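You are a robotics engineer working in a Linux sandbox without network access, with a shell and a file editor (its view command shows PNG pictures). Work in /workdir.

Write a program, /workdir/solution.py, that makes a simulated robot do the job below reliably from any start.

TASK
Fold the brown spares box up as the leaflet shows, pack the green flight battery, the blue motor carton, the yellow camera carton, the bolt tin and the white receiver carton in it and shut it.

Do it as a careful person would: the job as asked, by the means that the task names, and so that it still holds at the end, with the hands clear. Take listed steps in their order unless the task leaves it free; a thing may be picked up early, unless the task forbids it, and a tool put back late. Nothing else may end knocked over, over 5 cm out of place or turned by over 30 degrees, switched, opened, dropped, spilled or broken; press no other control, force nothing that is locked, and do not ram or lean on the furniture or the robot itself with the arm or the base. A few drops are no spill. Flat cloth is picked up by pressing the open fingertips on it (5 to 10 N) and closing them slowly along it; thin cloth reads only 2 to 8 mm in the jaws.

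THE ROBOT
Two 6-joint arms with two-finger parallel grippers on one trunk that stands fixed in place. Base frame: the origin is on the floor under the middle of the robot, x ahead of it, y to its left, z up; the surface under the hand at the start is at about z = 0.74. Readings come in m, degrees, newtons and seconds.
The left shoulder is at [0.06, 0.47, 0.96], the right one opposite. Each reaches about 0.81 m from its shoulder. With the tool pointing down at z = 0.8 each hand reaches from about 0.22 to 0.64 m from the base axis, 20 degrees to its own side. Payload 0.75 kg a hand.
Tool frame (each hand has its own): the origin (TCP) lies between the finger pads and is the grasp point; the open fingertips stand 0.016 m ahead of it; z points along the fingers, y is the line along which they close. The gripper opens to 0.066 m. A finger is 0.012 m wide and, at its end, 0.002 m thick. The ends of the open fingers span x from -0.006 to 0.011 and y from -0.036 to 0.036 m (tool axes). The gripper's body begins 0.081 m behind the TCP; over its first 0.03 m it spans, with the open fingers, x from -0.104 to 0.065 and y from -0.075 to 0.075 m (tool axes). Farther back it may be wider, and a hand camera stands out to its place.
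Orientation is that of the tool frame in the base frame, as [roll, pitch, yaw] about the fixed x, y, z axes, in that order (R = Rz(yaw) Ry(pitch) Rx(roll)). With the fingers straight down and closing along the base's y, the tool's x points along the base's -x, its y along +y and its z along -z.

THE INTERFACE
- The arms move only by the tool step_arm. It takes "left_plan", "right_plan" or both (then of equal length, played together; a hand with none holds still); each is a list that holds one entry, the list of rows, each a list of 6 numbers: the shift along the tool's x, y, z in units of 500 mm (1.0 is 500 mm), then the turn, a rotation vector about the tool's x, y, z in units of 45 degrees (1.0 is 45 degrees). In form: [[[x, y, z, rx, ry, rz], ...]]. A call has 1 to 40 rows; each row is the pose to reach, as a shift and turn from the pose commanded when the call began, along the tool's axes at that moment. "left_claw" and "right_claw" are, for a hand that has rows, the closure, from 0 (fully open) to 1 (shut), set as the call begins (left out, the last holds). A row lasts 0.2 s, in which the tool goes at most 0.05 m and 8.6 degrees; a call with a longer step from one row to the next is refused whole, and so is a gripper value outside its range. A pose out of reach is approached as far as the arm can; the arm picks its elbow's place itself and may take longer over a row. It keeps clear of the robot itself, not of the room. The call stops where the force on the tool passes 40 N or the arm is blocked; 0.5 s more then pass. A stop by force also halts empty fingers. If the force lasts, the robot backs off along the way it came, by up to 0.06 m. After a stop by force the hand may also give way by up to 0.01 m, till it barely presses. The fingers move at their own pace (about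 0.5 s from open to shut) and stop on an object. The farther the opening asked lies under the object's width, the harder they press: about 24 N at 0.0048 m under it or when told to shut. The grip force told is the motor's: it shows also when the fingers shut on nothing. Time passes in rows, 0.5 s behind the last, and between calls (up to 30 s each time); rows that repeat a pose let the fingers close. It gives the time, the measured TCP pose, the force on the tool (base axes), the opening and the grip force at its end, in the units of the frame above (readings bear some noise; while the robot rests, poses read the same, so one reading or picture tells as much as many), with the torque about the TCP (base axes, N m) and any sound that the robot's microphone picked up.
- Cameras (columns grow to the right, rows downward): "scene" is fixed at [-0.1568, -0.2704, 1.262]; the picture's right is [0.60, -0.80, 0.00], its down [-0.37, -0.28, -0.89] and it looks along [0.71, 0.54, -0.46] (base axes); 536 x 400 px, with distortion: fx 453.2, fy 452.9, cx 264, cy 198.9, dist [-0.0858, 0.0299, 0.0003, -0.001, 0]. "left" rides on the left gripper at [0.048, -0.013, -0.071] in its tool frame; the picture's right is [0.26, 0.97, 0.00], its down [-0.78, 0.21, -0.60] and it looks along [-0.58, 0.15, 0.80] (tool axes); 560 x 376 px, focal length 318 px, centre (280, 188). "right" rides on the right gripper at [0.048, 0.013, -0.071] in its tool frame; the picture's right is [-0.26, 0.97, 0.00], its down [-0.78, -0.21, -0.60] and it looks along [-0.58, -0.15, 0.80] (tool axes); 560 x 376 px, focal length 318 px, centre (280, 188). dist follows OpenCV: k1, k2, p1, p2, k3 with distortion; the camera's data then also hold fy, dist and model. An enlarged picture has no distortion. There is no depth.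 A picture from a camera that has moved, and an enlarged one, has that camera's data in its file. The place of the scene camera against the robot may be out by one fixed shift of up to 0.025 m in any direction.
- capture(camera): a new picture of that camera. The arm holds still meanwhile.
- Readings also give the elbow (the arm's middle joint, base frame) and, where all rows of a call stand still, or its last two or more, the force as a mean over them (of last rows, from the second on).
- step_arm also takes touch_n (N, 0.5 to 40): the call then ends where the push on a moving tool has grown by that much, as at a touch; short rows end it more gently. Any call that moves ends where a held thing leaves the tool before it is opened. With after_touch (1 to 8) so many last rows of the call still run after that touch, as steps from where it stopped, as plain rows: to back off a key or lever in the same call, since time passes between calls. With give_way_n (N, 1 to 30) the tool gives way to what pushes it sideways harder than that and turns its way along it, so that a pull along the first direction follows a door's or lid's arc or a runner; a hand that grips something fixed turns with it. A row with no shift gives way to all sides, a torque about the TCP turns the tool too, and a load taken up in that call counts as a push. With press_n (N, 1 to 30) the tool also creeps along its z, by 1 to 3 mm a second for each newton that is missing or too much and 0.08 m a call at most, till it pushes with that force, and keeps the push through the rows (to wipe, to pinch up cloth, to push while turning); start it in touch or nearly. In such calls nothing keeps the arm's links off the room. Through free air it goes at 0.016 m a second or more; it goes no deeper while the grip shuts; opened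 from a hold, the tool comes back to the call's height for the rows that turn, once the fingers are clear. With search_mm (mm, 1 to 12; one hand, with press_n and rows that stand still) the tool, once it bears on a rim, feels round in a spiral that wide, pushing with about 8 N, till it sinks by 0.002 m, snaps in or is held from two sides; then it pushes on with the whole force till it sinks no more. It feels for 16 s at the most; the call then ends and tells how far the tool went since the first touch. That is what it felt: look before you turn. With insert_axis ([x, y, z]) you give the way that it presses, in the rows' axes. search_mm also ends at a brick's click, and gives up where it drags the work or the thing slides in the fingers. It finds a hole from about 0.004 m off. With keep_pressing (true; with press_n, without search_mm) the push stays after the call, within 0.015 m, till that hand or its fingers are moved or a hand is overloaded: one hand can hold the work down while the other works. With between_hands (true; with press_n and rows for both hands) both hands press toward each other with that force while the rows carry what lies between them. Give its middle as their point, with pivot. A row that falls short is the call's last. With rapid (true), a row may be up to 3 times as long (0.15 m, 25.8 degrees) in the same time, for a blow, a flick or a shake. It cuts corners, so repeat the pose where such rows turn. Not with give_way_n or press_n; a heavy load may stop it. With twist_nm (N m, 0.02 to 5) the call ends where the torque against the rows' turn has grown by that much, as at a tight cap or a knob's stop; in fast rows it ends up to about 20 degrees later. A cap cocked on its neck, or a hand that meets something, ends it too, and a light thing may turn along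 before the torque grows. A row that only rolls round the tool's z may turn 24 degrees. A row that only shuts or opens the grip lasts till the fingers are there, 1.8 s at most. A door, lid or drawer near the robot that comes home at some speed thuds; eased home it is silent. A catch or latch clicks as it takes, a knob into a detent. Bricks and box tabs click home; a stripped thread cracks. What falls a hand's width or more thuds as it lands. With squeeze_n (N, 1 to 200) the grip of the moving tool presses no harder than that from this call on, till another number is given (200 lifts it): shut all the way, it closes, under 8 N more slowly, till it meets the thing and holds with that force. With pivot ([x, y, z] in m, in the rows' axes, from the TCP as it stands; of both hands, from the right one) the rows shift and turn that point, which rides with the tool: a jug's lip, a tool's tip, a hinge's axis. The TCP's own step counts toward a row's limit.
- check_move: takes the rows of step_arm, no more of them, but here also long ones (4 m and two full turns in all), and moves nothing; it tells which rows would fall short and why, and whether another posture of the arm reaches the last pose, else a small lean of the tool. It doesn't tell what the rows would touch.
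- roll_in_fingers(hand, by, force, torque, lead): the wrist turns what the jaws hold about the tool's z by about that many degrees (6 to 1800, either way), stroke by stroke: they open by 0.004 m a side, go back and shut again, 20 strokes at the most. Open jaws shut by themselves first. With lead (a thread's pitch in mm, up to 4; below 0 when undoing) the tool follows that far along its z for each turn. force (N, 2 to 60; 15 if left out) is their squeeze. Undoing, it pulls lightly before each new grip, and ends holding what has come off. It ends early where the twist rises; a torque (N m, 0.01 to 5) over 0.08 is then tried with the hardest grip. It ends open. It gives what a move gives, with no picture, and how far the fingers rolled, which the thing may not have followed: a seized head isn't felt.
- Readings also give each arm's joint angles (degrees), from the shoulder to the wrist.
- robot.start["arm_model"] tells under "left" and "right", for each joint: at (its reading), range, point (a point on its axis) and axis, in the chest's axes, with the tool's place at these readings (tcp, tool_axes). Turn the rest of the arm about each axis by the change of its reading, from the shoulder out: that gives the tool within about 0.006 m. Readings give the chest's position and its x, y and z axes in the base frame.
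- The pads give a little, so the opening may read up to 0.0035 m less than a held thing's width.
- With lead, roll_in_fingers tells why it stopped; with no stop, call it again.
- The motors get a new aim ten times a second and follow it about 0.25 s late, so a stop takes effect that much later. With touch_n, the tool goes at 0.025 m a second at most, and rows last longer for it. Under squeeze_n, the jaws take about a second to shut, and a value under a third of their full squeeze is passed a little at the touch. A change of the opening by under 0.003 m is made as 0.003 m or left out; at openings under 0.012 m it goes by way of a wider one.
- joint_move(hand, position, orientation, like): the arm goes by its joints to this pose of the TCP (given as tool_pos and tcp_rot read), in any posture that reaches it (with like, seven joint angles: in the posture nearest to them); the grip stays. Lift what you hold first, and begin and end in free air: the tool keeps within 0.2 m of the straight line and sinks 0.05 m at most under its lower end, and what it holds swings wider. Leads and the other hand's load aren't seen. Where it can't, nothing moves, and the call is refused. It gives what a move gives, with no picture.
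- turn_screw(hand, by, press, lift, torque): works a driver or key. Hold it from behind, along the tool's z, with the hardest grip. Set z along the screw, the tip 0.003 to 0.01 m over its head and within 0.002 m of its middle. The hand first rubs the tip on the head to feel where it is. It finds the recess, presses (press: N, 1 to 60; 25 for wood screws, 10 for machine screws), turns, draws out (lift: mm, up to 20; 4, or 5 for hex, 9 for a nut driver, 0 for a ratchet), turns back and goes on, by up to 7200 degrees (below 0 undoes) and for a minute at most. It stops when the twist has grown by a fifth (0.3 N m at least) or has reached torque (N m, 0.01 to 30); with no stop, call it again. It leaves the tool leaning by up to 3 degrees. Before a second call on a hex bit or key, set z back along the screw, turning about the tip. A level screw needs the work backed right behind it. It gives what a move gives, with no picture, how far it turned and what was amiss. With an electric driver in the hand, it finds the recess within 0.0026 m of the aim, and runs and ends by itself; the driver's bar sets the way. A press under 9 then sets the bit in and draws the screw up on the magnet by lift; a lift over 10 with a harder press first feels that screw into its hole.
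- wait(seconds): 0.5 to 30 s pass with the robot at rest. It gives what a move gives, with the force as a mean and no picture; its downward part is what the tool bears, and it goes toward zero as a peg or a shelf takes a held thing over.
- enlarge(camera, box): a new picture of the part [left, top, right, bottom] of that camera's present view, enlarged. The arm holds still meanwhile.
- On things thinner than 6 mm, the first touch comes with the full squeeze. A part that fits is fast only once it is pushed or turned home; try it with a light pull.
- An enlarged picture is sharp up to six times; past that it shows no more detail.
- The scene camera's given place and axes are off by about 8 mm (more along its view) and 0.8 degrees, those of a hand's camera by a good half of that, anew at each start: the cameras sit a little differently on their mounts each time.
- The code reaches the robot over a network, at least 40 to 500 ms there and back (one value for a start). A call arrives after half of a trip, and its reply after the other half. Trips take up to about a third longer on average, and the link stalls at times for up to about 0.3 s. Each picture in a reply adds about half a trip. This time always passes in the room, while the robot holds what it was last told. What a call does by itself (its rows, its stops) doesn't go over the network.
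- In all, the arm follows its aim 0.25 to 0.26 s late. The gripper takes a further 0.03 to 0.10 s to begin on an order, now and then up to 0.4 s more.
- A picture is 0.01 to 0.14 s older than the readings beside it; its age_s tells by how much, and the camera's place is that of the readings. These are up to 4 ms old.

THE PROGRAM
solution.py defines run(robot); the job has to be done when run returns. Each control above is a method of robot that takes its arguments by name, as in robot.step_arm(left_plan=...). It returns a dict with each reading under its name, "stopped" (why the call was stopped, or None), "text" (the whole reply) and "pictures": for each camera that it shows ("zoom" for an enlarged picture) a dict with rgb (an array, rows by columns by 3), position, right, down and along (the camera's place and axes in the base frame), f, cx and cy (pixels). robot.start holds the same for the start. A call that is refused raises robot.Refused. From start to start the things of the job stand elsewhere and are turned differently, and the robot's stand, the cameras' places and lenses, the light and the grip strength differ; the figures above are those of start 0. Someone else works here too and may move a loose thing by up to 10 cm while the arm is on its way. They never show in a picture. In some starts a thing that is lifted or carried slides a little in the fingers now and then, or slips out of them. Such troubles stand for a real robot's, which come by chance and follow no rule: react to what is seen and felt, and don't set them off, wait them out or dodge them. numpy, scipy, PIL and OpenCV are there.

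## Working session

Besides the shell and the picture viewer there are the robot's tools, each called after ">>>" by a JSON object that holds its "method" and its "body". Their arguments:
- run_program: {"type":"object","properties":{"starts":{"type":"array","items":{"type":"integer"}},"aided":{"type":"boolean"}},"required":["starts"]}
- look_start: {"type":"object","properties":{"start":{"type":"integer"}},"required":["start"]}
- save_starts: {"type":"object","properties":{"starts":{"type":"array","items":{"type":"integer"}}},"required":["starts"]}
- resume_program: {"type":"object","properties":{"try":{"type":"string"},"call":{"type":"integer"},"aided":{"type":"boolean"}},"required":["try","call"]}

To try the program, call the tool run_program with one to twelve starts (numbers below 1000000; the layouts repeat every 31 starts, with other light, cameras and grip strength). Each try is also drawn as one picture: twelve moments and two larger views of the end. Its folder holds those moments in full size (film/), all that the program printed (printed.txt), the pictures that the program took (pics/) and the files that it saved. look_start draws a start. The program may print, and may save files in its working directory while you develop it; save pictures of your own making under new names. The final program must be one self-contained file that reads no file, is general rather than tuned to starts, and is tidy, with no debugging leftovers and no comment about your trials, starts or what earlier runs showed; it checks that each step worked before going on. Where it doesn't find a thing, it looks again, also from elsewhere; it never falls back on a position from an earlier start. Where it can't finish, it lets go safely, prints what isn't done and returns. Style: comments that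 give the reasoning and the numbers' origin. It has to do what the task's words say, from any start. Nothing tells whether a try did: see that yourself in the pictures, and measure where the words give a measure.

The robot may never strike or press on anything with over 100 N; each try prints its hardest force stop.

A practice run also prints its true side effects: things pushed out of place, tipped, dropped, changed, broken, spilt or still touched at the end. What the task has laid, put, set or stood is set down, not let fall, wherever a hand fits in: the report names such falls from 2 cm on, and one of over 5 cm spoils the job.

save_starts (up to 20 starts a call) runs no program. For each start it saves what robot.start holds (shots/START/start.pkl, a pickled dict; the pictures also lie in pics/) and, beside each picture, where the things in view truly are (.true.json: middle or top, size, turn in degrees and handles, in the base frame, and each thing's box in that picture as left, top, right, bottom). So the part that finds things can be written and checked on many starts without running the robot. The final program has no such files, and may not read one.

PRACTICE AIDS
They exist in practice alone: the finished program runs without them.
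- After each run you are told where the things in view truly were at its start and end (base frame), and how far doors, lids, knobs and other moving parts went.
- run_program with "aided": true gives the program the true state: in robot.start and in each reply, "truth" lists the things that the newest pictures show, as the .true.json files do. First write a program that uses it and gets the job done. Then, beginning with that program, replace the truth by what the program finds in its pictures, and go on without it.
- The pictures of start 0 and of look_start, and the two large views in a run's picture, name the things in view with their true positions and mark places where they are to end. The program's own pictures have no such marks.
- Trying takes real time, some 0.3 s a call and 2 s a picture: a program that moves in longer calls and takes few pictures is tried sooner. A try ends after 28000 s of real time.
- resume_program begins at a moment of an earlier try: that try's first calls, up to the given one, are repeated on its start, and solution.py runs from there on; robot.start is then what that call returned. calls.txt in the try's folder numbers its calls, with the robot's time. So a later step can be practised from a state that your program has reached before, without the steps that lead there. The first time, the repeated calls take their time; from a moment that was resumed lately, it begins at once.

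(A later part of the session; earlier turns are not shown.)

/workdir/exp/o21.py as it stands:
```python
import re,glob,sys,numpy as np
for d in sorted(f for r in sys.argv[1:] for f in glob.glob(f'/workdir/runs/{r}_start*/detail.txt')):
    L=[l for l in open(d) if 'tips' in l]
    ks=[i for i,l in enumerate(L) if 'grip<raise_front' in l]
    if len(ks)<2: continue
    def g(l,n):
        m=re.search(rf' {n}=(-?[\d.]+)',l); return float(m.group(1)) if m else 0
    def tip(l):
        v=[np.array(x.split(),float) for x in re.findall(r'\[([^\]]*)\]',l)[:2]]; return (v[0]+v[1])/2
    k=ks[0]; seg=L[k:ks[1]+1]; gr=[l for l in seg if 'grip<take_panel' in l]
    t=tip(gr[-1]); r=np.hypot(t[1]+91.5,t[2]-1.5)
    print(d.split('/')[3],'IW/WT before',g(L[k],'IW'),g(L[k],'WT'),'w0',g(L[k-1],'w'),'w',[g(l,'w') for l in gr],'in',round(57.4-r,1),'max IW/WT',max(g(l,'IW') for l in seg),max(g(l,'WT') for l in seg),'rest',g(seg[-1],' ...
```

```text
truly, at the end (base frame, m): brown spares box middle [0.386, 0.277, 0.741], turned 167.0 degrees; green flight battery middle [0.452, -0.177, 0.76], turned -77.0 degrees; brown spares box inside top [0.385, 0.275, 0.743], turned 167.0 degrees; blue motor carton middle [0.322, -0.189, 0.759], turned -76.0 degrees; yellow camera carton middle [0.396, -0.227, 0.759], turned -85.0 degrees; bolt tin middle [0.521, -0.212, 0.756], turned -80.0 degrees; white receiver carton middle [0.553, -0.141, 0.756], turned -86.0 degrees; purple antenna middle [0.539, -0.42, 0.773], turned -90.0 degrees; purple antenna middle [0.539, -0.36, 0.773], turned -90.0 degrees; video goggles middle [0.415, -0.39, 0.766], turned -90.0 degrees; brown spares box inner wall middle [0.426, 0.447, 0.741], turned to -0.0 degrees (shut 90.0, open 0.0); brown spares box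 wall top middle [0.42, 0.419, 0.741], turned to -0.0 degrees (shut 90.0, open 0.0); brown spares box front wall middle [0.413, 0.391, 0.741], turned to -0.0 degrees (shut 90.0, open 0.0); antenna holder middle [0.539, -0.39, 0.749], turned -90.0 degrees; brown spares box left front ear middle [0.532, 0.363, 0.741], turned to -0.0 degrees (shut 90.0, open 0.0); brown spares box right front ear middle [0.294, 0.419, 0.741], turned to -0.0 degrees (shut 90.0, open 0.0)
truly, parts that move: brown spares box back wall turns from 90 (shut) to 0 (open) degrees: -0 at the start, -0 to -0 on the way, -0 at the end; brown spares box left back ear turns from 90 (shut) to 0 (open) degrees: 0 at the start, 0 to 0 on the way, 0 at the end; brown spares box lid turns from 90 (shut) to 0 (open) degrees: -0 at the start, -0 to -0 on the way, -0 at the end; brown spares box lid flap turns from 90 (shut) to 0 (open) degrees: 0 at the start, 0 to 0 on the way, 0 at the end; brown spares box right back ear turns from 90 (shut) to 0 (open) degrees: 0 at the start, 0 to 0 on the way, 0 at the end; brown spares box left side turns from 90 (shut) to 0 (open) degrees: 0 at the start, 0 to 0 on the way, 0 at the end; brown spares box left lid wing turns from 90 (shut) to 0 (open) degrees: 0 at the start, 0 to 0 on the way, 0 at the end; brown spares box right lid wing turns from 90 (shut) to 0 (open) degrees: 0 at the start, 0 to 0 on the way, 0 at the end

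start 36: the program ran to its end; ended at 1788 s after 869 calls; force stops 0; side effects: none; picture: runs/099_start36/film.png
truly, at the start (base frame, m): brown spares box middle [0.486, 0.33, 0.741], turned 165.0 degrees; green flight battery middle [0.526, -0.149, 0.76], turned -86.0 degrees; brown spares box inside top [0.486, 0.329, 0.743], turned 165.0 degrees; blue motor carton middle [0.396, -0.139, 0.759], turned -85.0 degrees; yellow camera carton middle [0.463, -0.188, 0.759], turned -94.0 degrees; bolt tin middle [0.589, -0.194, 0.756], turned -89.0 degrees; white receiver carton middle [0.632, -0.13, 0.756], turned -95.0 degrees; brown spares box right back ear middle [0.337, 0.25, 0.741], turned to 0.0 degrees (shut 90.0, open 0.0); brown spares box back wall middle [0.455, 0.217, 0.741], turned to -0.0 degrees (shut 90.0, open 0.0); brown spares box right lid wing middle [0.316, 0.136, 0.741], turned to 0.0 degrees (shut 90.0, open 0.0); brown spares box lid middle [0.425, 0.109, 0.741], turned to 0.0 degrees (shut 90.0, open 0.0); brown spares box right side middle [0.368, 0.363, 0.741], turned to 0.0 degrees (shut 90.0, open 0.0); brown spares box lid flap middle [0.397, 0.006, 0.741], turned to 0.0 degrees (shut 90.0, open 0.0); brown spares box left back ear middle [0.573, 0.186, 0.741], turned to 0.0 degrees (shut 90.0, open 0.0); picking board middle [0.512, -0.161, 0.743], turned -89.0 degrees; brown spares box left lid wing middle [0.532, 0.076, 0.741], turned to 0.0 degrees (shut 90.0, open 0.0)
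truly, at the end (base frame, m): brown spares box middle [0.422, 0.406, 0.741], turned 176.0 degrees; brown spares box lid middle [0.422, 0.399, 0.792], turned to 92.7 degrees (shut 90.0, open 0.0); brown spares box wall top middle [0.428, 0.495, 0.793], turned to 81.2 degrees (shut 90.0, open 0.0); brown spares box lid flap middle [0.427, 0.486, 0.771], turned to 87.1 degrees (shut 90.0, open 0.0); brown spares box inner wall middle [0.428, 0.491, 0.768], turned to 97.9 degrees (shut 90.0, open 0.0); brown spares box left lid wing middle [0.514, 0.396, 0.772], turned to 89.0 degrees (shut 90.0, open 0.0); brown spares box front wall middle [0.428, 0.498, 0.767], turned to 89.5 degrees (shut 90.0, open 0.0); video goggles middle [0.464, -0.39, 0.766], turned -90.0 degrees; brown spares box left side middle [0.519, 0.4, 0.767], turned to 89.3 degrees (shut 90.0, open 0.0); brown spares box right lid wing middle [0.33, 0.408, 0.772], turned to 88.3 degrees (shut 90.0, open 0.0); brown spares box right front ear middle [0.36, 0.499, 0.767], turned to 89.6 degrees (shut 90.0, open 0.0); purple antenna middle [0.589, -0.42, 0.773], turned -90.0 degrees; brown spares box right side middle [0.326, 0.413, 0.767], turned to 89.3 degrees (shut 90.0, open 0.0); brown spares box back wall middle [0.416, 0.314, 0.767], turned to 87.5 degrees (shut 90.0, open 0.0); purple antenna middle [0.589, -0.36, 0.773], turned -90.0 degrees; brown spares box right back ear middle [0.348, 0.323, 0.767], turned to 89.6 degrees (shut 90.0, open 0.0)
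truly, parts that move: brown spares box right back ear turns from 90 (shut) to 0 (open) degrees: 0 at the start, -20.1 to 164.9 on the way, 89.6 at the end; brown spares box back wall turns from 90 (shut) to 0 (open) degrees: -0 at the start, -0.6 to 90.5 on the way, 87.5 at the end; brown spares box right lid wing turns from 90 (shut) to 0 (open) degrees: 0 at the start, -3.4 to 165.1 on the way, 88.3 at the end; brown spares box lid turns from 90 (shut) to 0 (open) degrees: 0 at the start, -2.1 to 92.7 on the way, 92.7 at the end; brown spares box right side turns from 90 (shut) to 0 (open) degrees: 0 at the start, -0.1 to 146.3 on the way, 89.3 at the end; brown spares box lid flap turns from 90 (shut) to 0 (open) degrees: 0 at the start, -0.1 to 127.3 on the way, 87.1 at the end; brown spares box left back ear turns from 90 (shut) to 0 (open) degrees: 0 at the start, -27.8 to 165.6 on the way, 89.6 at the end; brown spares box left lid wing turns from 90 (shut) to 0 (open) degrees: 0 at the start, -0.1 to 168.2 on the way, 89 at the end

start 38: the program ran to its end; ended at 1638 s after 898 calls; force stops 0; side effects: none; picture: runs/099_start38/film.png
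truly, at the start (base frame, m): brown spares box middle [0.414, 0.15, 0.741], turned -22.0 degrees; green flight battery middle [0.473, -0.217, 0.76], turned -81.0 degrees; brown spares box inside top [0.415, 0.152, 0.743], turned -22.0 degrees; blue motor carton middle [0.342, -0.219, 0.759], turned -80.0 degrees; yellow camera carton middle [0.413, -0.262, 0.759], turned -89.0 degrees; bolt tin middle [0.539, -0.257, 0.756], turned -84.0 degrees; white receiver carton middle [0.577, -0.189, 0.756], turned -90.0 degrees; brown spares box front wall middle [0.37, 0.041, 0.741], turned to -0.0 degrees (shut 90.0, open 0.0); brown spares box wall top middle [0.359, 0.015, 0.741], turned to -0.0 degrees (shut 90.0, open 0.0); brown spares box inner wall middle [0.348, -0.012, 0.741], turned to -0.0 degrees (shut 90.0, open 0.0); brown spares box left front ear middle [0.257, 0.088, 0.741], turned to -0.0 degrees (shut 90.0, open 0.0); purple antenna middle [0.539, -0.41, 0.773], turned -90.0 degrees; brown spares box left side middle [0.301, 0.196, 0.741], turned to 0.0 degrees (shut 90.0, open 0.0); video goggles middle [0.414, -0.44, 0.766], turned -90.0 degrees; purple antenna middle [0.539, -0.47, 0.773], turned -90.0 degrees; brown spares box right front ear middle [0.483, -0.005, 0.741], turned to -0.0 degrees (shut 90.0, open 0.0)
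truly, at the end (base frame, m): brown spares box middle [0.41, 0.363, 0.741], turned 173.0 degrees; brown spares box wall top middle [0.421, 0.451, 0.793], turned to 82.3 degrees (shut 90.0, open 0.0); brown spares box lid middle [0.409, 0.356, 0.793], turned to 91.8 degrees (shut 90.0, open 0.0); brown spares box inner wall middle [0.42, 0.447, 0.768], turned to 96.8 degrees (shut 90.0, open 0.0); purple antenna middle [0.539, -0.41, 0.773], turned -90.0 degrees; brown spares box front wall middle [0.421, 0.454, 0.767], turned to 89.5 degrees (shut 90.0, open 0.0); purple antenna middle [0.539, -0.47, 0.773], turned -90.0 degrees; video goggles middle [0.414, -0.44, 0.766], turned -90.0 degrees; brown spares box left lid wing middle [0.502, 0.349, 0.773], turned to 87.8 degrees (shut 90.0, open 0.0); brown spares box left side middle [0.506, 0.352, 0.767], turned to 89.2 degrees (shut 90.0, open 0.0); brown spares box right lid wing middle [0.318, 0.371, 0.773], turned to 87.8 degrees (shut 90.0, open 0.0); brown spares box right side middle [0.314, 0.375, 0.767], turned to 89.2 degrees (shut 90.0, open 0.0); antenna holder middle [0.539, -0.44, 0.749], turned -90.0 degrees; brown spares box back wall middle [0.399, 0.271, 0.767], turned to 87.7 degrees (shut 90.0, open 0.0); folded orange t-shirt middle [0.444, 0.632, 0.771], turned -89.0 degrees; brown spares box right back ear middle [0.332, 0.283, 0.767], turned to 89.8 degrees (shut 90.0, open 0.0)
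truly, parts that move: brown spares box front wall turns from 90 (shut) to 0 (open) degrees: -0 at the start, -0.2 to 92.6 on the way, 89.5 at the end; brown spares box wall top turns from 90 (shut) to 0 (open) degrees: -0 at the start, -0 to 109 on the way, 82.3 at the end; brown spares box inner wall turns from 90 (shut) to 0 (open) degrees: -0 at the start, -0 to 109.4 on the way, 96.8 at the end; brown spares box left front ear turns from 90 (shut) to 0 (open) degrees: -0 at the start, -21.9 to 131.9 on the way, 89.6 at the end; brown spares box left side turns from 90 (shut) to 0 (open) degrees: 0 at the start, -0.1 to 147.3 on the way, 89.2 at the end; brown spares box right front ear turns from 90 (shut) to 0 (open) degrees: -0 at the start, -22 to 132.5 on the way, 89.6 at the end; brown spares box left lid wing turns from 90 (shut) to 0 (open) degrees: 0 at the start, -0.1 to 164.8 on the way, 87.8 at the end; brown spares box lid turns from 90 (shut) to 0 (open) degrees: 0 at the start, -1.8 to 91.8 on the way, 91.8 at the end

start 47: the program ran to its end; ended at 1924 s after 873 calls; force stops 0; side effects: none; picture: runs/099_start47/film.png
truly, at the start (base frame, m): brown spares box middle [0.523, 0.231, 0.741], turned 178.0 degrees; green flight battery middle [0.515, -0.251, 0.76], turned -92.0 degrees; brown spares box inside top [0.523, 0.23, 0.743], turned 178.0 degrees; blue motor carton middle [0.386, -0.229, 0.759], turned -91.0 degrees; yellow camera carton middle [0.448, -0.284, 0.759], turned -100.0 degrees; bolt tin middle [0.573, -0.302, 0.756], turned -95.0 degrees; white receiver carton middle [0.622, -0.242, 0.756], turned -101.0 degrees; video goggles middle [0.464, -0.44, 0.766], turned -90.0 degrees; purple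 antenna middle [0.589, -0.41, 0.773], turned -90.0 degrees; picking board middle [0.5, -0.262, 0.743], turned -95.0 degrees; purple antenna middle [0.589, -0.47, 0.773], turned -90.0 degrees; brown spares box right lid wing middle [0.405, 0.002, 0.741], turned to 0.0 degrees (shut 90.0, open 0.0); antenna holder middle [0.589, -0.44, 0.749], turned -90.0 degrees; brown spares box right back ear middle [0.398, 0.118, 0.741], turned to 0.0 degrees (shut 90.0, open 0.0); brown spares box right side middle [0.401, 0.235, 0.741], turned to 0.0 degrees (shut 90.0, open 0.0); brown spares box lid middle [0.517, 0.002, 0.741], turned to 0.0 degrees (shut 90.0, open 0.0)
truly, at the end (base frame, m): brown spares box middle [0.413, 0.368, 0.741], turned 172.0 degrees; brown spares box wall top middle [0.424, 0.456, 0.793], turned to 83.7 degrees (shut 90.0, open 0.0); brown spares box lid middle [0.412, 0.361, 0.792], turned to 92.7 degrees (shut 90.0, open 0.0); brown spares box inner wall middle [0.424, 0.452, 0.768], turned to 95.4 degrees (shut 90.0, open 0.0); brown spares box front wall middle [0.425, 0.459, 0.767], turned to 89.5 degrees (shut 90.0, open 0.0); video goggles middle [0.464, -0.44, 0.766], turned -90.0 degrees; brown spares box left lid wing middle [0.503, 0.352, 0.772], turned to 90.5 degrees (shut 90.0, open 0.0); brown spares box right front ear middle [0.357, 0.465, 0.767], turned to 89.6 degrees (shut 90.0, open 0.0); brown spares box left side middle [0.508, 0.355, 0.767], turned to 89.3 degrees (shut 90.0, open 0.0); purple antenna middle [0.589, -0.41, 0.773], turned -90.0 degrees; purple antenna middle [0.589, -0.47, 0.773], turned -90.0 degrees; brown spares box right lid wing middle [0.32, 0.377, 0.772], turned to 88.8 degrees (shut 90.0, open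 0.0); brown spares box right side middle [0.317, 0.381, 0.767], turned to 89.3 degrees (shut 90.0, open 0.0); brown spares box back wall middle [0.4, 0.276, 0.767], turned to 87.5 degrees (shut 90.0, open 0.0); antenna holder middle [0.589, -0.44, 0.749], turned -90.0 degrees; folded orange t-shirt middle [0.494, 0.632, 0.771], turned -89.0 degrees
truly, parts that move: brown spares box right lid wing turns from 90 (shut) to 0 (open) degrees: 0 at the start, -3.4 to 166.2 on the way, 88.8 at the end; brown spares box right back ear turns from 90 (shut) to 0 (open) degrees: 0 at the start, -12.3 to 164.2 on the way, 89.6 at the end; brown spares box right side turns from 90 (shut) to 0 (open) degrees: 0 at the start, -0.1 to 141.6 on the way, 89.3 at the end; brown spares box lid turns from 90 (shut) to 0 (open) degrees: 0 at the start, -1.8 to 92.7 on the way, 92.7 at the end; brown spares box inner wall turns from 90 (shut) to 0 (open) degrees: -0 at the start, -0 to 109 on the way, 95.4 at the end; brown spares box right front ear turns from 90 (shut) to 0 (open) degrees: -0 at the start, -12.1 to 131.4 on the way, 89.6 at the end; brown spares box wall top turns from 90 (shut) to 0 (open) degrees: -0 at the start, -0.1 to 114.5 on the way, 83.7 at the end; brown spares box lid flap turns from 90 (shut) to 0 (open) degrees: 0 at the start, -0.1 to 123.1 on the way, 87 at the end

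start 51: the program ran to its end; ended at 1861 s after 904 calls; force stops 0; side effects: none; picture: runs/099_start51/film.png
truly, at the start (base frame, m): brown spares box middle [0.528, 0.352, 0.741], turned 155.0 degrees; green flight battery middle [0.488, -0.131, 0.76], turned -94.0 degrees; brown spares box inside top [0.527, 0.351, 0.743], turned 155.0 degrees; blue motor carton middle [0.36, -0.104, 0.759], turned -93.0 degrees; yellow camera carton middle [0.42, -0.162, 0.759], turned -102.0 degrees; bolt tin middle [0.544, -0.185, 0.756], turned -97.0 degrees; white receiver carton middle [0.595, -0.126, 0.756], turned -103.0 degrees; brown spares box right lid wing middle [0.329, 0.188, 0.741], turned to 0.0 degrees (shut 90.0, open 0.0); brown spares box lid middle [0.432, 0.144, 0.741], turned to 0.0 degrees (shut 90.0, open 0.0); brown spares box lid flap middle [0.387, 0.046, 0.741], turned to 0.0 degrees (shut 90.0, open 0.0); brown spares box right back ear middle [0.368, 0.297, 0.741], turned to 0.0 degrees (shut 90.0, open 0.0); picking board middle [0.472, -0.142, 0.743], turned -97.0 degrees; brown spares box back wall middle [0.479, 0.246, 0.741], turned to -0.0 degrees (shut 90.0, open 0.0); brown spares box left lid wing middle [0.532, 0.094, 0.741], turned to 0.0 degrees (shut 90.0, open 0.0); video goggles middle [0.414, -0.34, 0.766], turned -90.0 degrees; purple antenna middle [0.539, -0.31, 0.773], turned -90.0 degrees
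truly, at the end (base frame, m): brown spares box middle [0.414, 0.415, 0.741], turned 177.0 degrees; brown spares box lid middle [0.413, 0.408, 0.793], turned to 92.3 degrees (shut 90.0, open 0.0); brown spares box wall top middle [0.418, 0.503, 0.793], turned to 81.6 degrees (shut 90.0, open 0.0); brown spares box left lid wing middle [0.506, 0.406, 0.773], turned to 87.8 degrees (shut 90.0, open 0.0); brown spares box inner wall middle [0.418, 0.499, 0.768], turned to 97.5 degrees (shut 90.0, open 0.0); purple antenna middle [0.539, -0.37, 0.773], turned -90.0 degrees; brown spares box left side middle [0.51, 0.41, 0.767], turned to 89.2 degrees (shut 90.0, open 0.0); brown spares box front wall middle [0.418, 0.507, 0.767], turned to 89.5 degrees (shut 90.0, open 0.0); brown spares box right lid wing middle [0.321, 0.416, 0.773], turned to 88.0 degrees (shut 90.0, open 0.0); brown spares box back wall middle [0.409, 0.322, 0.767], turned to 87.5 degrees (shut 90.0, open 0.0); video goggles middle [0.414, -0.34, 0.766], turned -90.0 degrees; purple antenna middle [0.539, -0.31, 0.773], turned -90.0 degrees; brown spares box right side middle [0.317, 0.42, 0.767], turned to 89.2 degrees (shut 90.0, open 0.0); brown spares box right back ear middle [0.341, 0.33, 0.767], turned to 89.6 degrees (shut 90.0, open 0.0); black tray middle [0.439, -0.568, 0.757], turned -90.0 degrees; antenna holder middle [0.539, -0.34, 0.749], turned -90.0 degrees
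truly, parts that move: brown spares box right lid wing turns from 90 (shut) to 0 (open) degrees: 0 at the start, -0.1 to 167.8 on the way, 88 at the end; brown spares box lid turns from 90 (shut) to 0 (open) degrees: 0 at the start, -2.6 to 92.3 on the way, 92.3 at the end; brown spares box lid flap turns from 90 (shut) to 0 (open) degrees: 0 at the start, -0.1 to 122.8 on the way, 87.3 at the end; brown spares box right back ear turns from 90 (shut) to 0 (open) degrees: 0 at the start, -18.6 to 164.8 on the way, 89.6 at the end; brown spares box back wall turns from 90 (shut) to 0 (open) degrees: -0 at the start, -0.3 to 89.7 on the way, 87.5 at the end; brown spares box left lid wing turns from 90 (shut) to 0 (open) degrees: 0 at the start, -0.1 to 164.4 on the way, 87.8 at the end; brown spares box right side turns from 90 (shut) to 0 (open) degrees: 0 at the start, -0.1 to 145.5 on the way, 89.2 at the end; brown spares box right front ear turns from 90 (shut) to 0 (open) degrees: -0 at the start, -18.5 to 131.4 on the way, 89.6 at the end

start 55: the program ran to its end; ended at 2032 s after 890 calls; force stops 0; side effects: none; picture: runs/099_start55/film.png
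truly, at the start (base frame, m): brown spares box middle [0.415, 0.201, 0.741], turned 169.0 degrees; green flight battery middle [0.404, -0.264, 0.76], turned 89.0 degrees; brown spares box inside top [0.414, 0.199, 0.743], turned 169.0 degrees; blue motor carton middle [0.533, -0.286, 0.759], turned 90.0 degrees; yellow camera carton middle [0.471, -0.231, 0.759], turned 81.0 degrees; bolt tin middle [0.346, -0.213, 0.756], turned 86.0 degrees; white receiver carton middle [0.297, -0.273, 0.756], turned 80.0 degrees; picking board middle [0.419, -0.253, 0.743], turned 86.0 degrees; brown spares box lid flap middle [0.353, -0.13, 0.741], turned to 0.0 degrees (shut 90.0, open 0.0); brown spares box lid middle [0.373, -0.025, 0.741], turned to 0.0 degrees (shut 90.0, open 0.0); brown spares box right back ear middle [0.274, 0.108, 0.741], turned to 0.0 degrees (shut 90.0, open 0.0); brown spares box right lid wing middle [0.262, -0.007, 0.741], turned to 0.0 degrees (shut 90.0, open 0.0); brown spares box left lid wing middle [0.482, -0.048, 0.741], turned to 0.0 degrees (shut 90.0, open 0.0); brown spares box back wall middle [0.393, 0.086, 0.741], turned to -0.0 degrees (shut 90.0, open 0.0); brown spares box right side middle [0.295, 0.223, 0.741], turned to 0.0 degrees (shut 90.0, open 0.0); video goggles middle [0.415, -0.49, 0.766], turned -90.0 degrees
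truly, at the end (base frame, m): brown spares box middle [0.416, 0.345, 0.741], turned 173.0 degrees; brown spares box wall top middle [0.427, 0.433, 0.793], turned to 82.1 degrees (shut 90.0, open 0.0); brown spares box lid middle [0.415, 0.338, 0.792], turned to 92.6 degrees (shut 90.0, open 0.0); brown spares box inner wall middle [0.427, 0.429, 0.768], turned to 97.0 degrees (shut 90.0, open 0.0); purple antenna middle [0.539, -0.46, 0.773], turned -90.0 degrees; brown spares box front wall middle [0.427, 0.437, 0.767], turned to 89.5 degrees (shut 90.0, open 0.0); purple antenna middle [0.539, -0.52, 0.773], turned -90.0 degrees; brown spares box right front ear middle [0.36, 0.441, 0.767], turned to 89.6 degrees (shut 90.0, open 0.0); video goggles middle [0.415, -0.49, 0.766], turned -90.0 degrees; brown spares box left lid wing middle [0.507, 0.33, 0.772], turned to 90.3 degrees (shut 90.0, open 0.0); brown spares box left side middle [0.512, 0.334, 0.767], turned to 89.3 degrees (shut 90.0, open 0.0); folded orange t-shirt middle [0.443, 0.583, 0.771], turned -89.0 degrees; brown spares box right lid wing middle [0.324, 0.353, 0.772], turned to 89.2 degrees (shut 90.0, open 0.0); brown spares box right side middle [0.32, 0.357, 0.767], turned to 89.3 degrees (shut 90.0, open 0.0); antenna holder middle [0.539, -0.49, 0.749], turned -90.0 degrees; folded orange t-shirt middle [0.452, 0.587, 0.75], turned -91.0 degrees
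truly, parts that move: brown spares box lid flap turns from 90 (shut) to 0 (open) degrees: 0 at the start, -0.1 to 131.8 on the way, 87.1 at the end; brown spares box lid turns from 90 (shut) to 0 (open) degrees: 0 at the start, -0.9 to 92.6 on the way, 92.6 at the end; brown spares box right back ear turns from 90 (shut) to 0 (open) degrees: 0 at the start, -22 to 162.2 on the way, 89.6 at the end; brown spares box right lid wing turns from 90 (shut) to 0 (open) degrees: 0 at the start, -0.1 to 166.6 on the way, 89.2 at the end; brown spares box left lid wing turns from 90 (shut) to 0 (open) degrees: 0 at the start, -0.1 to 167.9 on the way, 90.3 at the end; brown spares box back wall turns from 90 (shut) to 0 (open) degrees: -0 at the start, -0.1 to 90.5 on the way, 87.5 at the end; brown spares box right side turns from 90 (shut) to 0 (open) degrees: 0 at the start, 0 to 146.8 on the way, 89.3 at the end; brown spares box inner wall turns from 90 (shut) to 0 (open) degrees: -0 at the start, -0 to 108 on the way, 97 at the end

start 57: the program ran to its end; ended at 1821 s after 871 calls; force stops 0; side effects: none; picture: runs/099_start57/film.png
truly, at the start (base frame, m): brown spares box middle [0.469, 0.143, 0.741], turned 178.0 degrees; green flight battery middle [0.482, -0.302, 0.76], turned -91.0 degrees; brown spares box inside top [0.469, 0.141, 0.743], turned 178.0 degrees; blue motor carton middle [0.353, -0.281, 0.759], turned -90.0 degrees; yellow camera carton middle [0.415, -0.336, 0.759], turned -99.0 degrees; bolt tin middle [0.541, -0.352, 0.756], turned -94.0 degrees; white receiver carton middle [0.589, -0.291, 0.756], turned -100.0 degrees; brown spares box right back ear middle [0.344, 0.03, 0.741], turned to 0.0 degrees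 (shut 90.0, open 0.0); brown spares box right side middle [0.347, 0.147, 0.741], turned to 0.0 degrees (shut 90.0, open 0.0); video goggles middle [0.414, -0.49, 0.766], turned -90.0 degrees; brown spares box back wall middle [0.465, 0.025, 0.741], turned to -0.0 degrees (shut 90.0, open 0.0); purple antenna middle [0.539, -0.46, 0.773], turned -90.0 degrees; brown spares box right lid wing middle [0.35, -0.086, 0.741], turned to 0.0 degrees (shut 90.0, open 0.0); purple antenna middle [0.539, -0.52, 0.773], turned -90.0 degrees; brown spares box lid middle [0.462, -0.086, 0.741], turned to 0.0 degrees (shut 90.0, open 0.0); picking board middle [0.467, -0.313, 0.743], turned -94.0 degrees
truly, at the end (base frame, m): brown spares box middle [0.399, 0.325, 0.741], turned 173.0 degrees; brown spares box wall top middle [0.409, 0.413, 0.793], turned to 82.9 degrees (shut 90.0, open 0.0); brown spares box lid middle [0.398, 0.318, 0.792], turned to 92.7 degrees (shut 90.0, open 0.0); purple antenna middle [0.539, -0.46, 0.773], turned -90.0 degrees; brown spares box inner wall middle [0.409, 0.409, 0.768], turned to 96.2 degrees (shut 90.0, open 0.0); brown spares box front wall middle [0.41, 0.416, 0.767], turned to 89.5 degrees (shut 90.0, open 0.0); purple antenna middle [0.539, -0.52, 0.773], turned -90.0 degrees; video goggles middle [0.414, -0.49, 0.766], turned -90.0 degrees; brown spares box right front ear middle [0.342, 0.421, 0.767], turned to 89.6 degrees (shut 90.0, open 0.0); brown spares box left lid wing middle [0.49, 0.311, 0.772], turned to 87.9 degrees (shut 90.0, open 0.0); brown spares box left side middle [0.495, 0.314, 0.767], turned to 89.3 degrees (shut 90.0, open 0.0); folded orange t-shirt middle [0.444, 0.582, 0.771], turned -89.0 degrees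; brown spares box right lid wing middle [0.306, 0.332, 0.772], turned to 88.4 degrees (shut 90.0, open 0.0); antenna holder middle [0.539, -0.49, 0.749], turned -90.0 degrees; brown spares box right side middle [0.303, 0.337, 0.767], turned to 89.6 degrees (shut 90.0, open 0.0); picking board middle [0.467, -0.313, 0.743], turned -94.0 degrees
truly, parts that move: brown spares box right back ear turns from 90 (shut) to 0 (open) degrees: 0 at the start, -27.6 to 163.2 on the way, 89.4 at the end; brown spares box right side turns from 90 (shut) to 0 (open) degrees: 0 at the start, -0.1 to 148.7 on the way, 89.6 at the end; brown spares box back wall turns from 90 (shut) to 0 (open) degrees: -0 at the start, -0.5 to 90.5 on the way, 87.6 at the end; brown spares box right lid wing turns from 90 (shut) to 0 (open) degrees: 0 at the start, -0.1 to 166.6 on the way, 88.4 at the end; brown spares box lid turns from 90 (shut) to 0 (open) degrees: 0 at the start, -1.2 to 92.7 on the way, 92.7 at the end; brown spares box lid flap turns from 90 (shut) to 0 (open) degrees: 0 at the start, -0.1 to 125.5 on the way, 87 at the end; brown spares box inner wall turns from 90 (shut) to 0 (open) degrees: -0 at the start, -0 to 109 on the way, 96.2 at the end; brown spares box wall top turns from 90 (shut) to 0 (open) degrees: -0 at the start, -0.1 to 105.8 on the way, 82.9 at the end
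```

```bash
cd /workdir; W=170 ./lg 099 32; cat src/survey.py; cat src/goods.py
```

```text
cal inf [ -56. -107. 0.]
cal inf [ -56. -107. 0.]
cal inf [ -56. -107. 0.]
GAVE UP the flat box was not found

from bench import *
# ---------------------------------------------------------------- looking round

def survey_poses(arm, blank, seed, count=7):
    """Views of the blank that lie far apart in the joints, so that each zero error shows."""
    rng, found = np.random.default_rng(seed), []
    rim = apply(blank, rim_points(OUTLINE)[0])
    for _ in range(1500):
        target = apply(blank, [0, rng.uniform(-0.05, 0.22), 0])
        eye = target + rng.uniform([-0.2, -0.35, 0.2], [0.1, 0.35, 0.34])
        T = viewpoint(arm, eye, target, rot(Z, rng.uniform(0, 360)) @ X)
        q = arm.solve(T)
        if (arm.margin(q) > 8 and abs(q[3]) < 1.2 and T[2, 2] < -0.55 and T[2, 3] > blank[2, 3] + 0.13
                and 0.29 < T[0, 3] < 0.52 and apply(T, [-0.11, 0, -0.1])[0] < 0.6):
            p = apply(inv(T @ arm.mount), rim)
            # The fingers hide the picture's lower corners.
            clear = (p[:, 2] > 0) & (np.abs(p[:, 0]) < 0.8 * p[:, 2]) & (np.abs(p[:, 1]) < 0.55 * p[:, 2])
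            clear &= (p[:, 1] < -0.2 * p[:, 2]) | (np.abs(p[:, 0]) < 0.35 * p[:, 2])
            found.append((clear.sum(), q))
    found = [q for _, q in sorted(found, key=lambda f: -f[0])[:max(2 * count, len(found) // 2)]]
    chosen = found[:1]
    while len(chosen) < min(count, len(found)):
        chosen.append(max(found, key=lambda q: min(np.linalg.norm((q - c) * [2, 2, 1, 1.5, 1.5, 0.7]) for c in chosen)))
    return sorted(chosen, key=lambda q: q[5])


def survey(bench):
    """Find the blank, calibrate both arms on it, find the goods and map the table."""
    rig, flat, ground = bench.rig, Box(pose(p=X * 0.45)), bench.ground
    for arm in rig.arms:
        rig.jump(arm, PARK)
    for attempt in range(3):
        shots = [rig.look()]
        blank, share = ground.find(flat, shots)
        if share < 0.4 or attempt == 2:  # the hands' cameras help to look for it
            for arm in rig.arms:
                for turn in (-25, 15, 50):
                    rig.swing(arm, PARK + np.radians([turn, -10, 0, 0, -25, 0]), width=OPEN)
                    shots.append(rig.look(arm))
                rig.swing(arm, PARK)
            blank = ground.find(flat, shots)[0]
        shots = {arm: [] for arm in rig.arms}
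        for arm in rig.arms:
            for q in survey_poses(arm, blank, attempt):
                rig.swing(arm, q, width=OPEN)
                shot = rig.look(arm)
                shots[arm].append(shot | {"blank": ground.find(Box(blank), [shot], 0.09, 9)[0]})
            rig.swing(arm, PARK)
        blank, misfit = calibrate(shots, blank)
        if misfit < 0.85 + 0.2 * attempt:
            break
        for arm in rig.arms:
            arm.correct(np.zeros(20))
    else:
        raise Trouble("the flat box was not found")
    bench.box, bench.ground = Box(blank), Ground(blank[2, 3])
    for arm in rig.arms:
        for shot in shots[arm]:
            bench.ground.add(shot | {"pose": arm.true(shot["q"]) @ arm.mount}, bench.box)
    bench.ground.clear(bench.box)
    bench.ground.update()
    bench.seek(GOODS)
    bench.ground.update(bench.goods.values())
    bench.travel(rig.right, PARK)
from track import *
# ---------------------------------------------------------------- finding the goods

class Block:
    """Something box-shaped that stands on its 'place'."""

    def __init__(self, place, size):
        self.place, self.size = place, np.array(size, float)

    def corners(self):
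        return apply(self.place, np.array([(x, y, z) for x in (-0.5, 0.5) for y in (-0.5, 0.5) for z in (0, 1)]) * self.size)

    def distance(self, points):
        d = np.abs(apply(inv(self.place), points) - self.size * Z / 2) - self.size / 2
        return np.linalg.norm(np.maximum(d, 0), axis=-1) + np.minimum(d.max(-1), 0)


# Length, width and height (mm) as pictures show them, and the paint: the range of its hue (degrees)
# and its least saturation at both ends of that; None for white or bare metal. Glare turns the
# yellow pale and greenish, while card and wood stay below hue 45.
TIN = "bolt tin"
GOODS = {
    "green flight battery": ((75, 34, 29), (95, 158, 0.22, 0.22)),
    "blue motor carton": ((44, 44, 27), (205, 248, 0.42, 0.42)),
    "yellow camera carton": ((50, 36, 26), (42, 68, 0.53, 0.2)),
    TIN: ((45, 45, 20), None),
    "white receiver carton": ((42, 30, 20), None),
}
BOARD = 6 * MM  # thickness of the wooden board that they come on


def is_round(name, size):
    return name == TIN and size[0] == size[1]


def paints(shot, hue):
    """Masks of where a picture has this hue. For None, of where it is grey and brighter than the table, as the
    tops of the tin (1.3 to 1.5 times) and of the white carton (1.6) are; two, since the light is uneven."""
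    if hue is None:
        light, brown, tint = colours(shot)
        return [(light > least) & (np.abs(brown) < 0.05) & (np.abs(tint) < 0.06) for least in (1.16, 1.42)]
    h, s, v = cv2.split(cv2.cvtColor(np.float32(cv2.GaussianBlur(shot["rgb"], (3, 3), 0)), cv2.COLOR_RGB2HSV))
    return [(h > hue[0]) & (h < hue[1]) & (s > np.interp(h, hue[:2], hue[2:])) & (v > 50)]


def without(shot, things):
    """The picture with these things masked."""
    return shot | {"open": shot["open"] * (1 - cv2.dilate(painted(shot, [thing.corners() for thing in things]), np.ones((5, 5))))}


def match(shot, name, size, foot, around, reach, cell, headings):
    """Lay the picture on a level plane through the thing and slide its outline over that, up to
    'reach' from 'around'. A coloured thing shows its sides too, a bright one only its top.
    Returns the share of the outline that is filled, less that of a rim round it, and the place."""
    hue, half = GOODS[name][1], int(0.07 / cell)
    steps = np.arange(-int(reach / cell) - half, int(reach / cell) + half + 1) * cell
    level = foot + size[2] * (1 if hue is None else 0.5)
    plane = np.dstack(np.meshgrid(around[0] + steps, around[1] + steps, level, indexing="ij"))
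    points = apply(inv(shot["pose"]), plane)
    uv = pixels(shot, points)
    seen = in_view(shot, uv) & (points[..., 2] > 0.05)

    def disc(diameter):
        return cv2.getStructuringElement(cv2.MORPH_ELLIPSE, (int(diameter / cell) | 1,) * 2)

    def laid(mask):
        """The print leaves holes and notches in the paint; the hull of each small patch is free of them."""
        image = sample(np.float32(mask * shot["open"]), uv) * seen
        image = cv2.morphologyEx(np.uint8(image > 0.4), cv2.MORPH_CLOSE, disc(0.008))
        for patch in cv2.findContours(image, cv2.RETR_EXTERNAL, cv2.CHAIN_APPROX_SIMPLE)[0]:
            if cv2.minEnclosingCircle(patch)[1] * cell < 0.06:
                cv2.fillConvexPoly(image, cv2.convexHull(patch), 1)
        return np.float32(image)

    images = [laid(mask) for mask in paints(shot, hue)]
    eye = shot["pose"][:3, 3] - np.r_[around[:2], level]
    circle = is_round(name, size)
    angles = np.radians(range(0, 360, 10) if circle else range(45, 360, 90))
    outline = np.c_[np.cos(angles), np.sin(angles)] * size[:2] / (2 if circle else np.sqrt(2))
    found = []
    for heading in headings[:1] if circle else headings:
        corners = outline @ spin(2, heading)[:2, :2].T
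        shown = [eye[:2] + (corners - eye[:2]) * eye[2] / (eye[2] - k * (foot + size[2] - level)) for k in (-1, 1)]
        cells = np.vstack(shown)[:, ::-1] / cell + half
        inside = cv2.fillConvexPoly(np.zeros((2 * half + 1,) * 2, np.uint8), cv2.convexHull(np.int32(cells * 16)), 1, shift=4)
        rim = cv2.dilate(inside, disc(0.014)) - inside
        stencil = np.float32(inside / inside.sum() - rim / rim.sum())
        fits = np.max([cv2.matchTemplate(image, stencil, cv2.TM_CCORR) for image in images], axis=0)
        found.append((fits.max(), heading, np.unravel_index(fits.argmax(), fits.shape)))
    share, heading, (i, j) = max(found)
    return share, on_table(*plane[i + half, j + half, :2], heading, foot)


def spot(shot, name, size, table, around, reach):
    """How well the thing fits anywhere within 'reach' of 'around', and the thing as it lies there."""
    _, place = match(shot, name, size, table, around, reach, 3 * MM, np.radians(range(0, 180, 15)))
    angles = np.radians(range(0, 360, 10))
    ring = apply(place, np.c_[np.cos(angles), np.sin(angles), 0 * angles] * (size / 2 + 0.012))
    foot = table + BOARD * ((sample(evidence(shot), pixels(shot, apply(inv(shot["pose"]), ring))[None]) > 0.5).mean() > 0.3)
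    share, place = match(shot, name, size, foot, place[:3, 3], 0.012, MM, np.radians(range(0, 180, 3)))
    for other, (its_size, hue) in GOODS.items():  # the tin and the white carton differ in shape only
        if hue == GOODS[name][1] and other != name:
            if match(shot, other, np.array(its_size) * MM, foot, place[:3, 3], 0.008, MM, np.radians(range(0, 180, 6)))[0] > share:
                return 0.0, None
    return share, Block(place, size)
```

```bash
cd /workdir; for s in 58 60 61 50 31 36 38 47 51 55 57; do echo "== $s: $(W=130 ./lg 099 $s | grep -E 'PRINT|STOP|WITHDRAW|GAVE|FAILED|rolled F|thud|slid' | tr '\n' ';' | cut -c1-700)"; done; python3 exp/o21.py 099
```

```text
== 58: 
== 60: 
== 61: 
== 50:  PRINT pack the white receiver carton: it is no longer where it was; WITHDRAW left Trouble('it is no longer where it was'); WITHDRAW right Trouble('it is no longer where it was');
== 31: 
== 36: 
== 38: 
== 47: 
== 51: 
== 55: 
== 57: 
099_start31 IW/WT before 23.0 7.0 w0 2.0 w [2.7] in 3.0 max IW/WT 26.0 114.0 rest 21.0 60.0
099_start36 IW/WT before 32.0 5.0 w0 1.9 w [3.5] in 2.6 max IW/WT 50.0 101.0 rest 29.0 52.0
099_start38 IW/WT before 29.0 6.0 w0 1.9 w [3.7] in 3.9 max IW/WT 31.0 109.0 rest 26.0 56.0
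099_start47 IW/WT before 24.0 12.0 w0 1.7 w [3.0] in 3.0 max IW/WT 26.0 114.0 rest 22.0 61.0
099_start50 IW/WT before 22.0 11.0 w0 1.7 w [3.1] in 4.0 max IW/WT 24.0 108.0 rest 20.0 57.0
099_start51 IW/WT before 28.0 7.0 w0 1.8 w [2.8] in 1.8 max IW/WT 36.0 105.0 rest 24.0 55.0
099_start55 IW/WT before 24.0 8.0 w0 2.1 w [3.8] in 4.2 max IW/WT 32.0 106.0 rest 22.0 56.0
099_start57 IW/WT before 28.0 4.0 w0 2.0 w [3.8] in 3.7 max IW/WT 33.0 106.0 rest 25.0 55.0
099_start58 IW/WT before 20.0 11.0 w0 1.8 w [2.9] in 3.7 max IW/WT 21.0 114.0 rest 18.0 60.0
099_start60 IW/WT before 28.0 2.0 w0 2.0 w [3.1] in 3.4 max IW/WT 32.0 113.0 rest 24.0 59.0
099_start61 IW/WT before 26.0 4.0 w0 2.1 w [3.6] in 5.4 max IW/WT 31.0 110.0 rest 22.0 58.0
```

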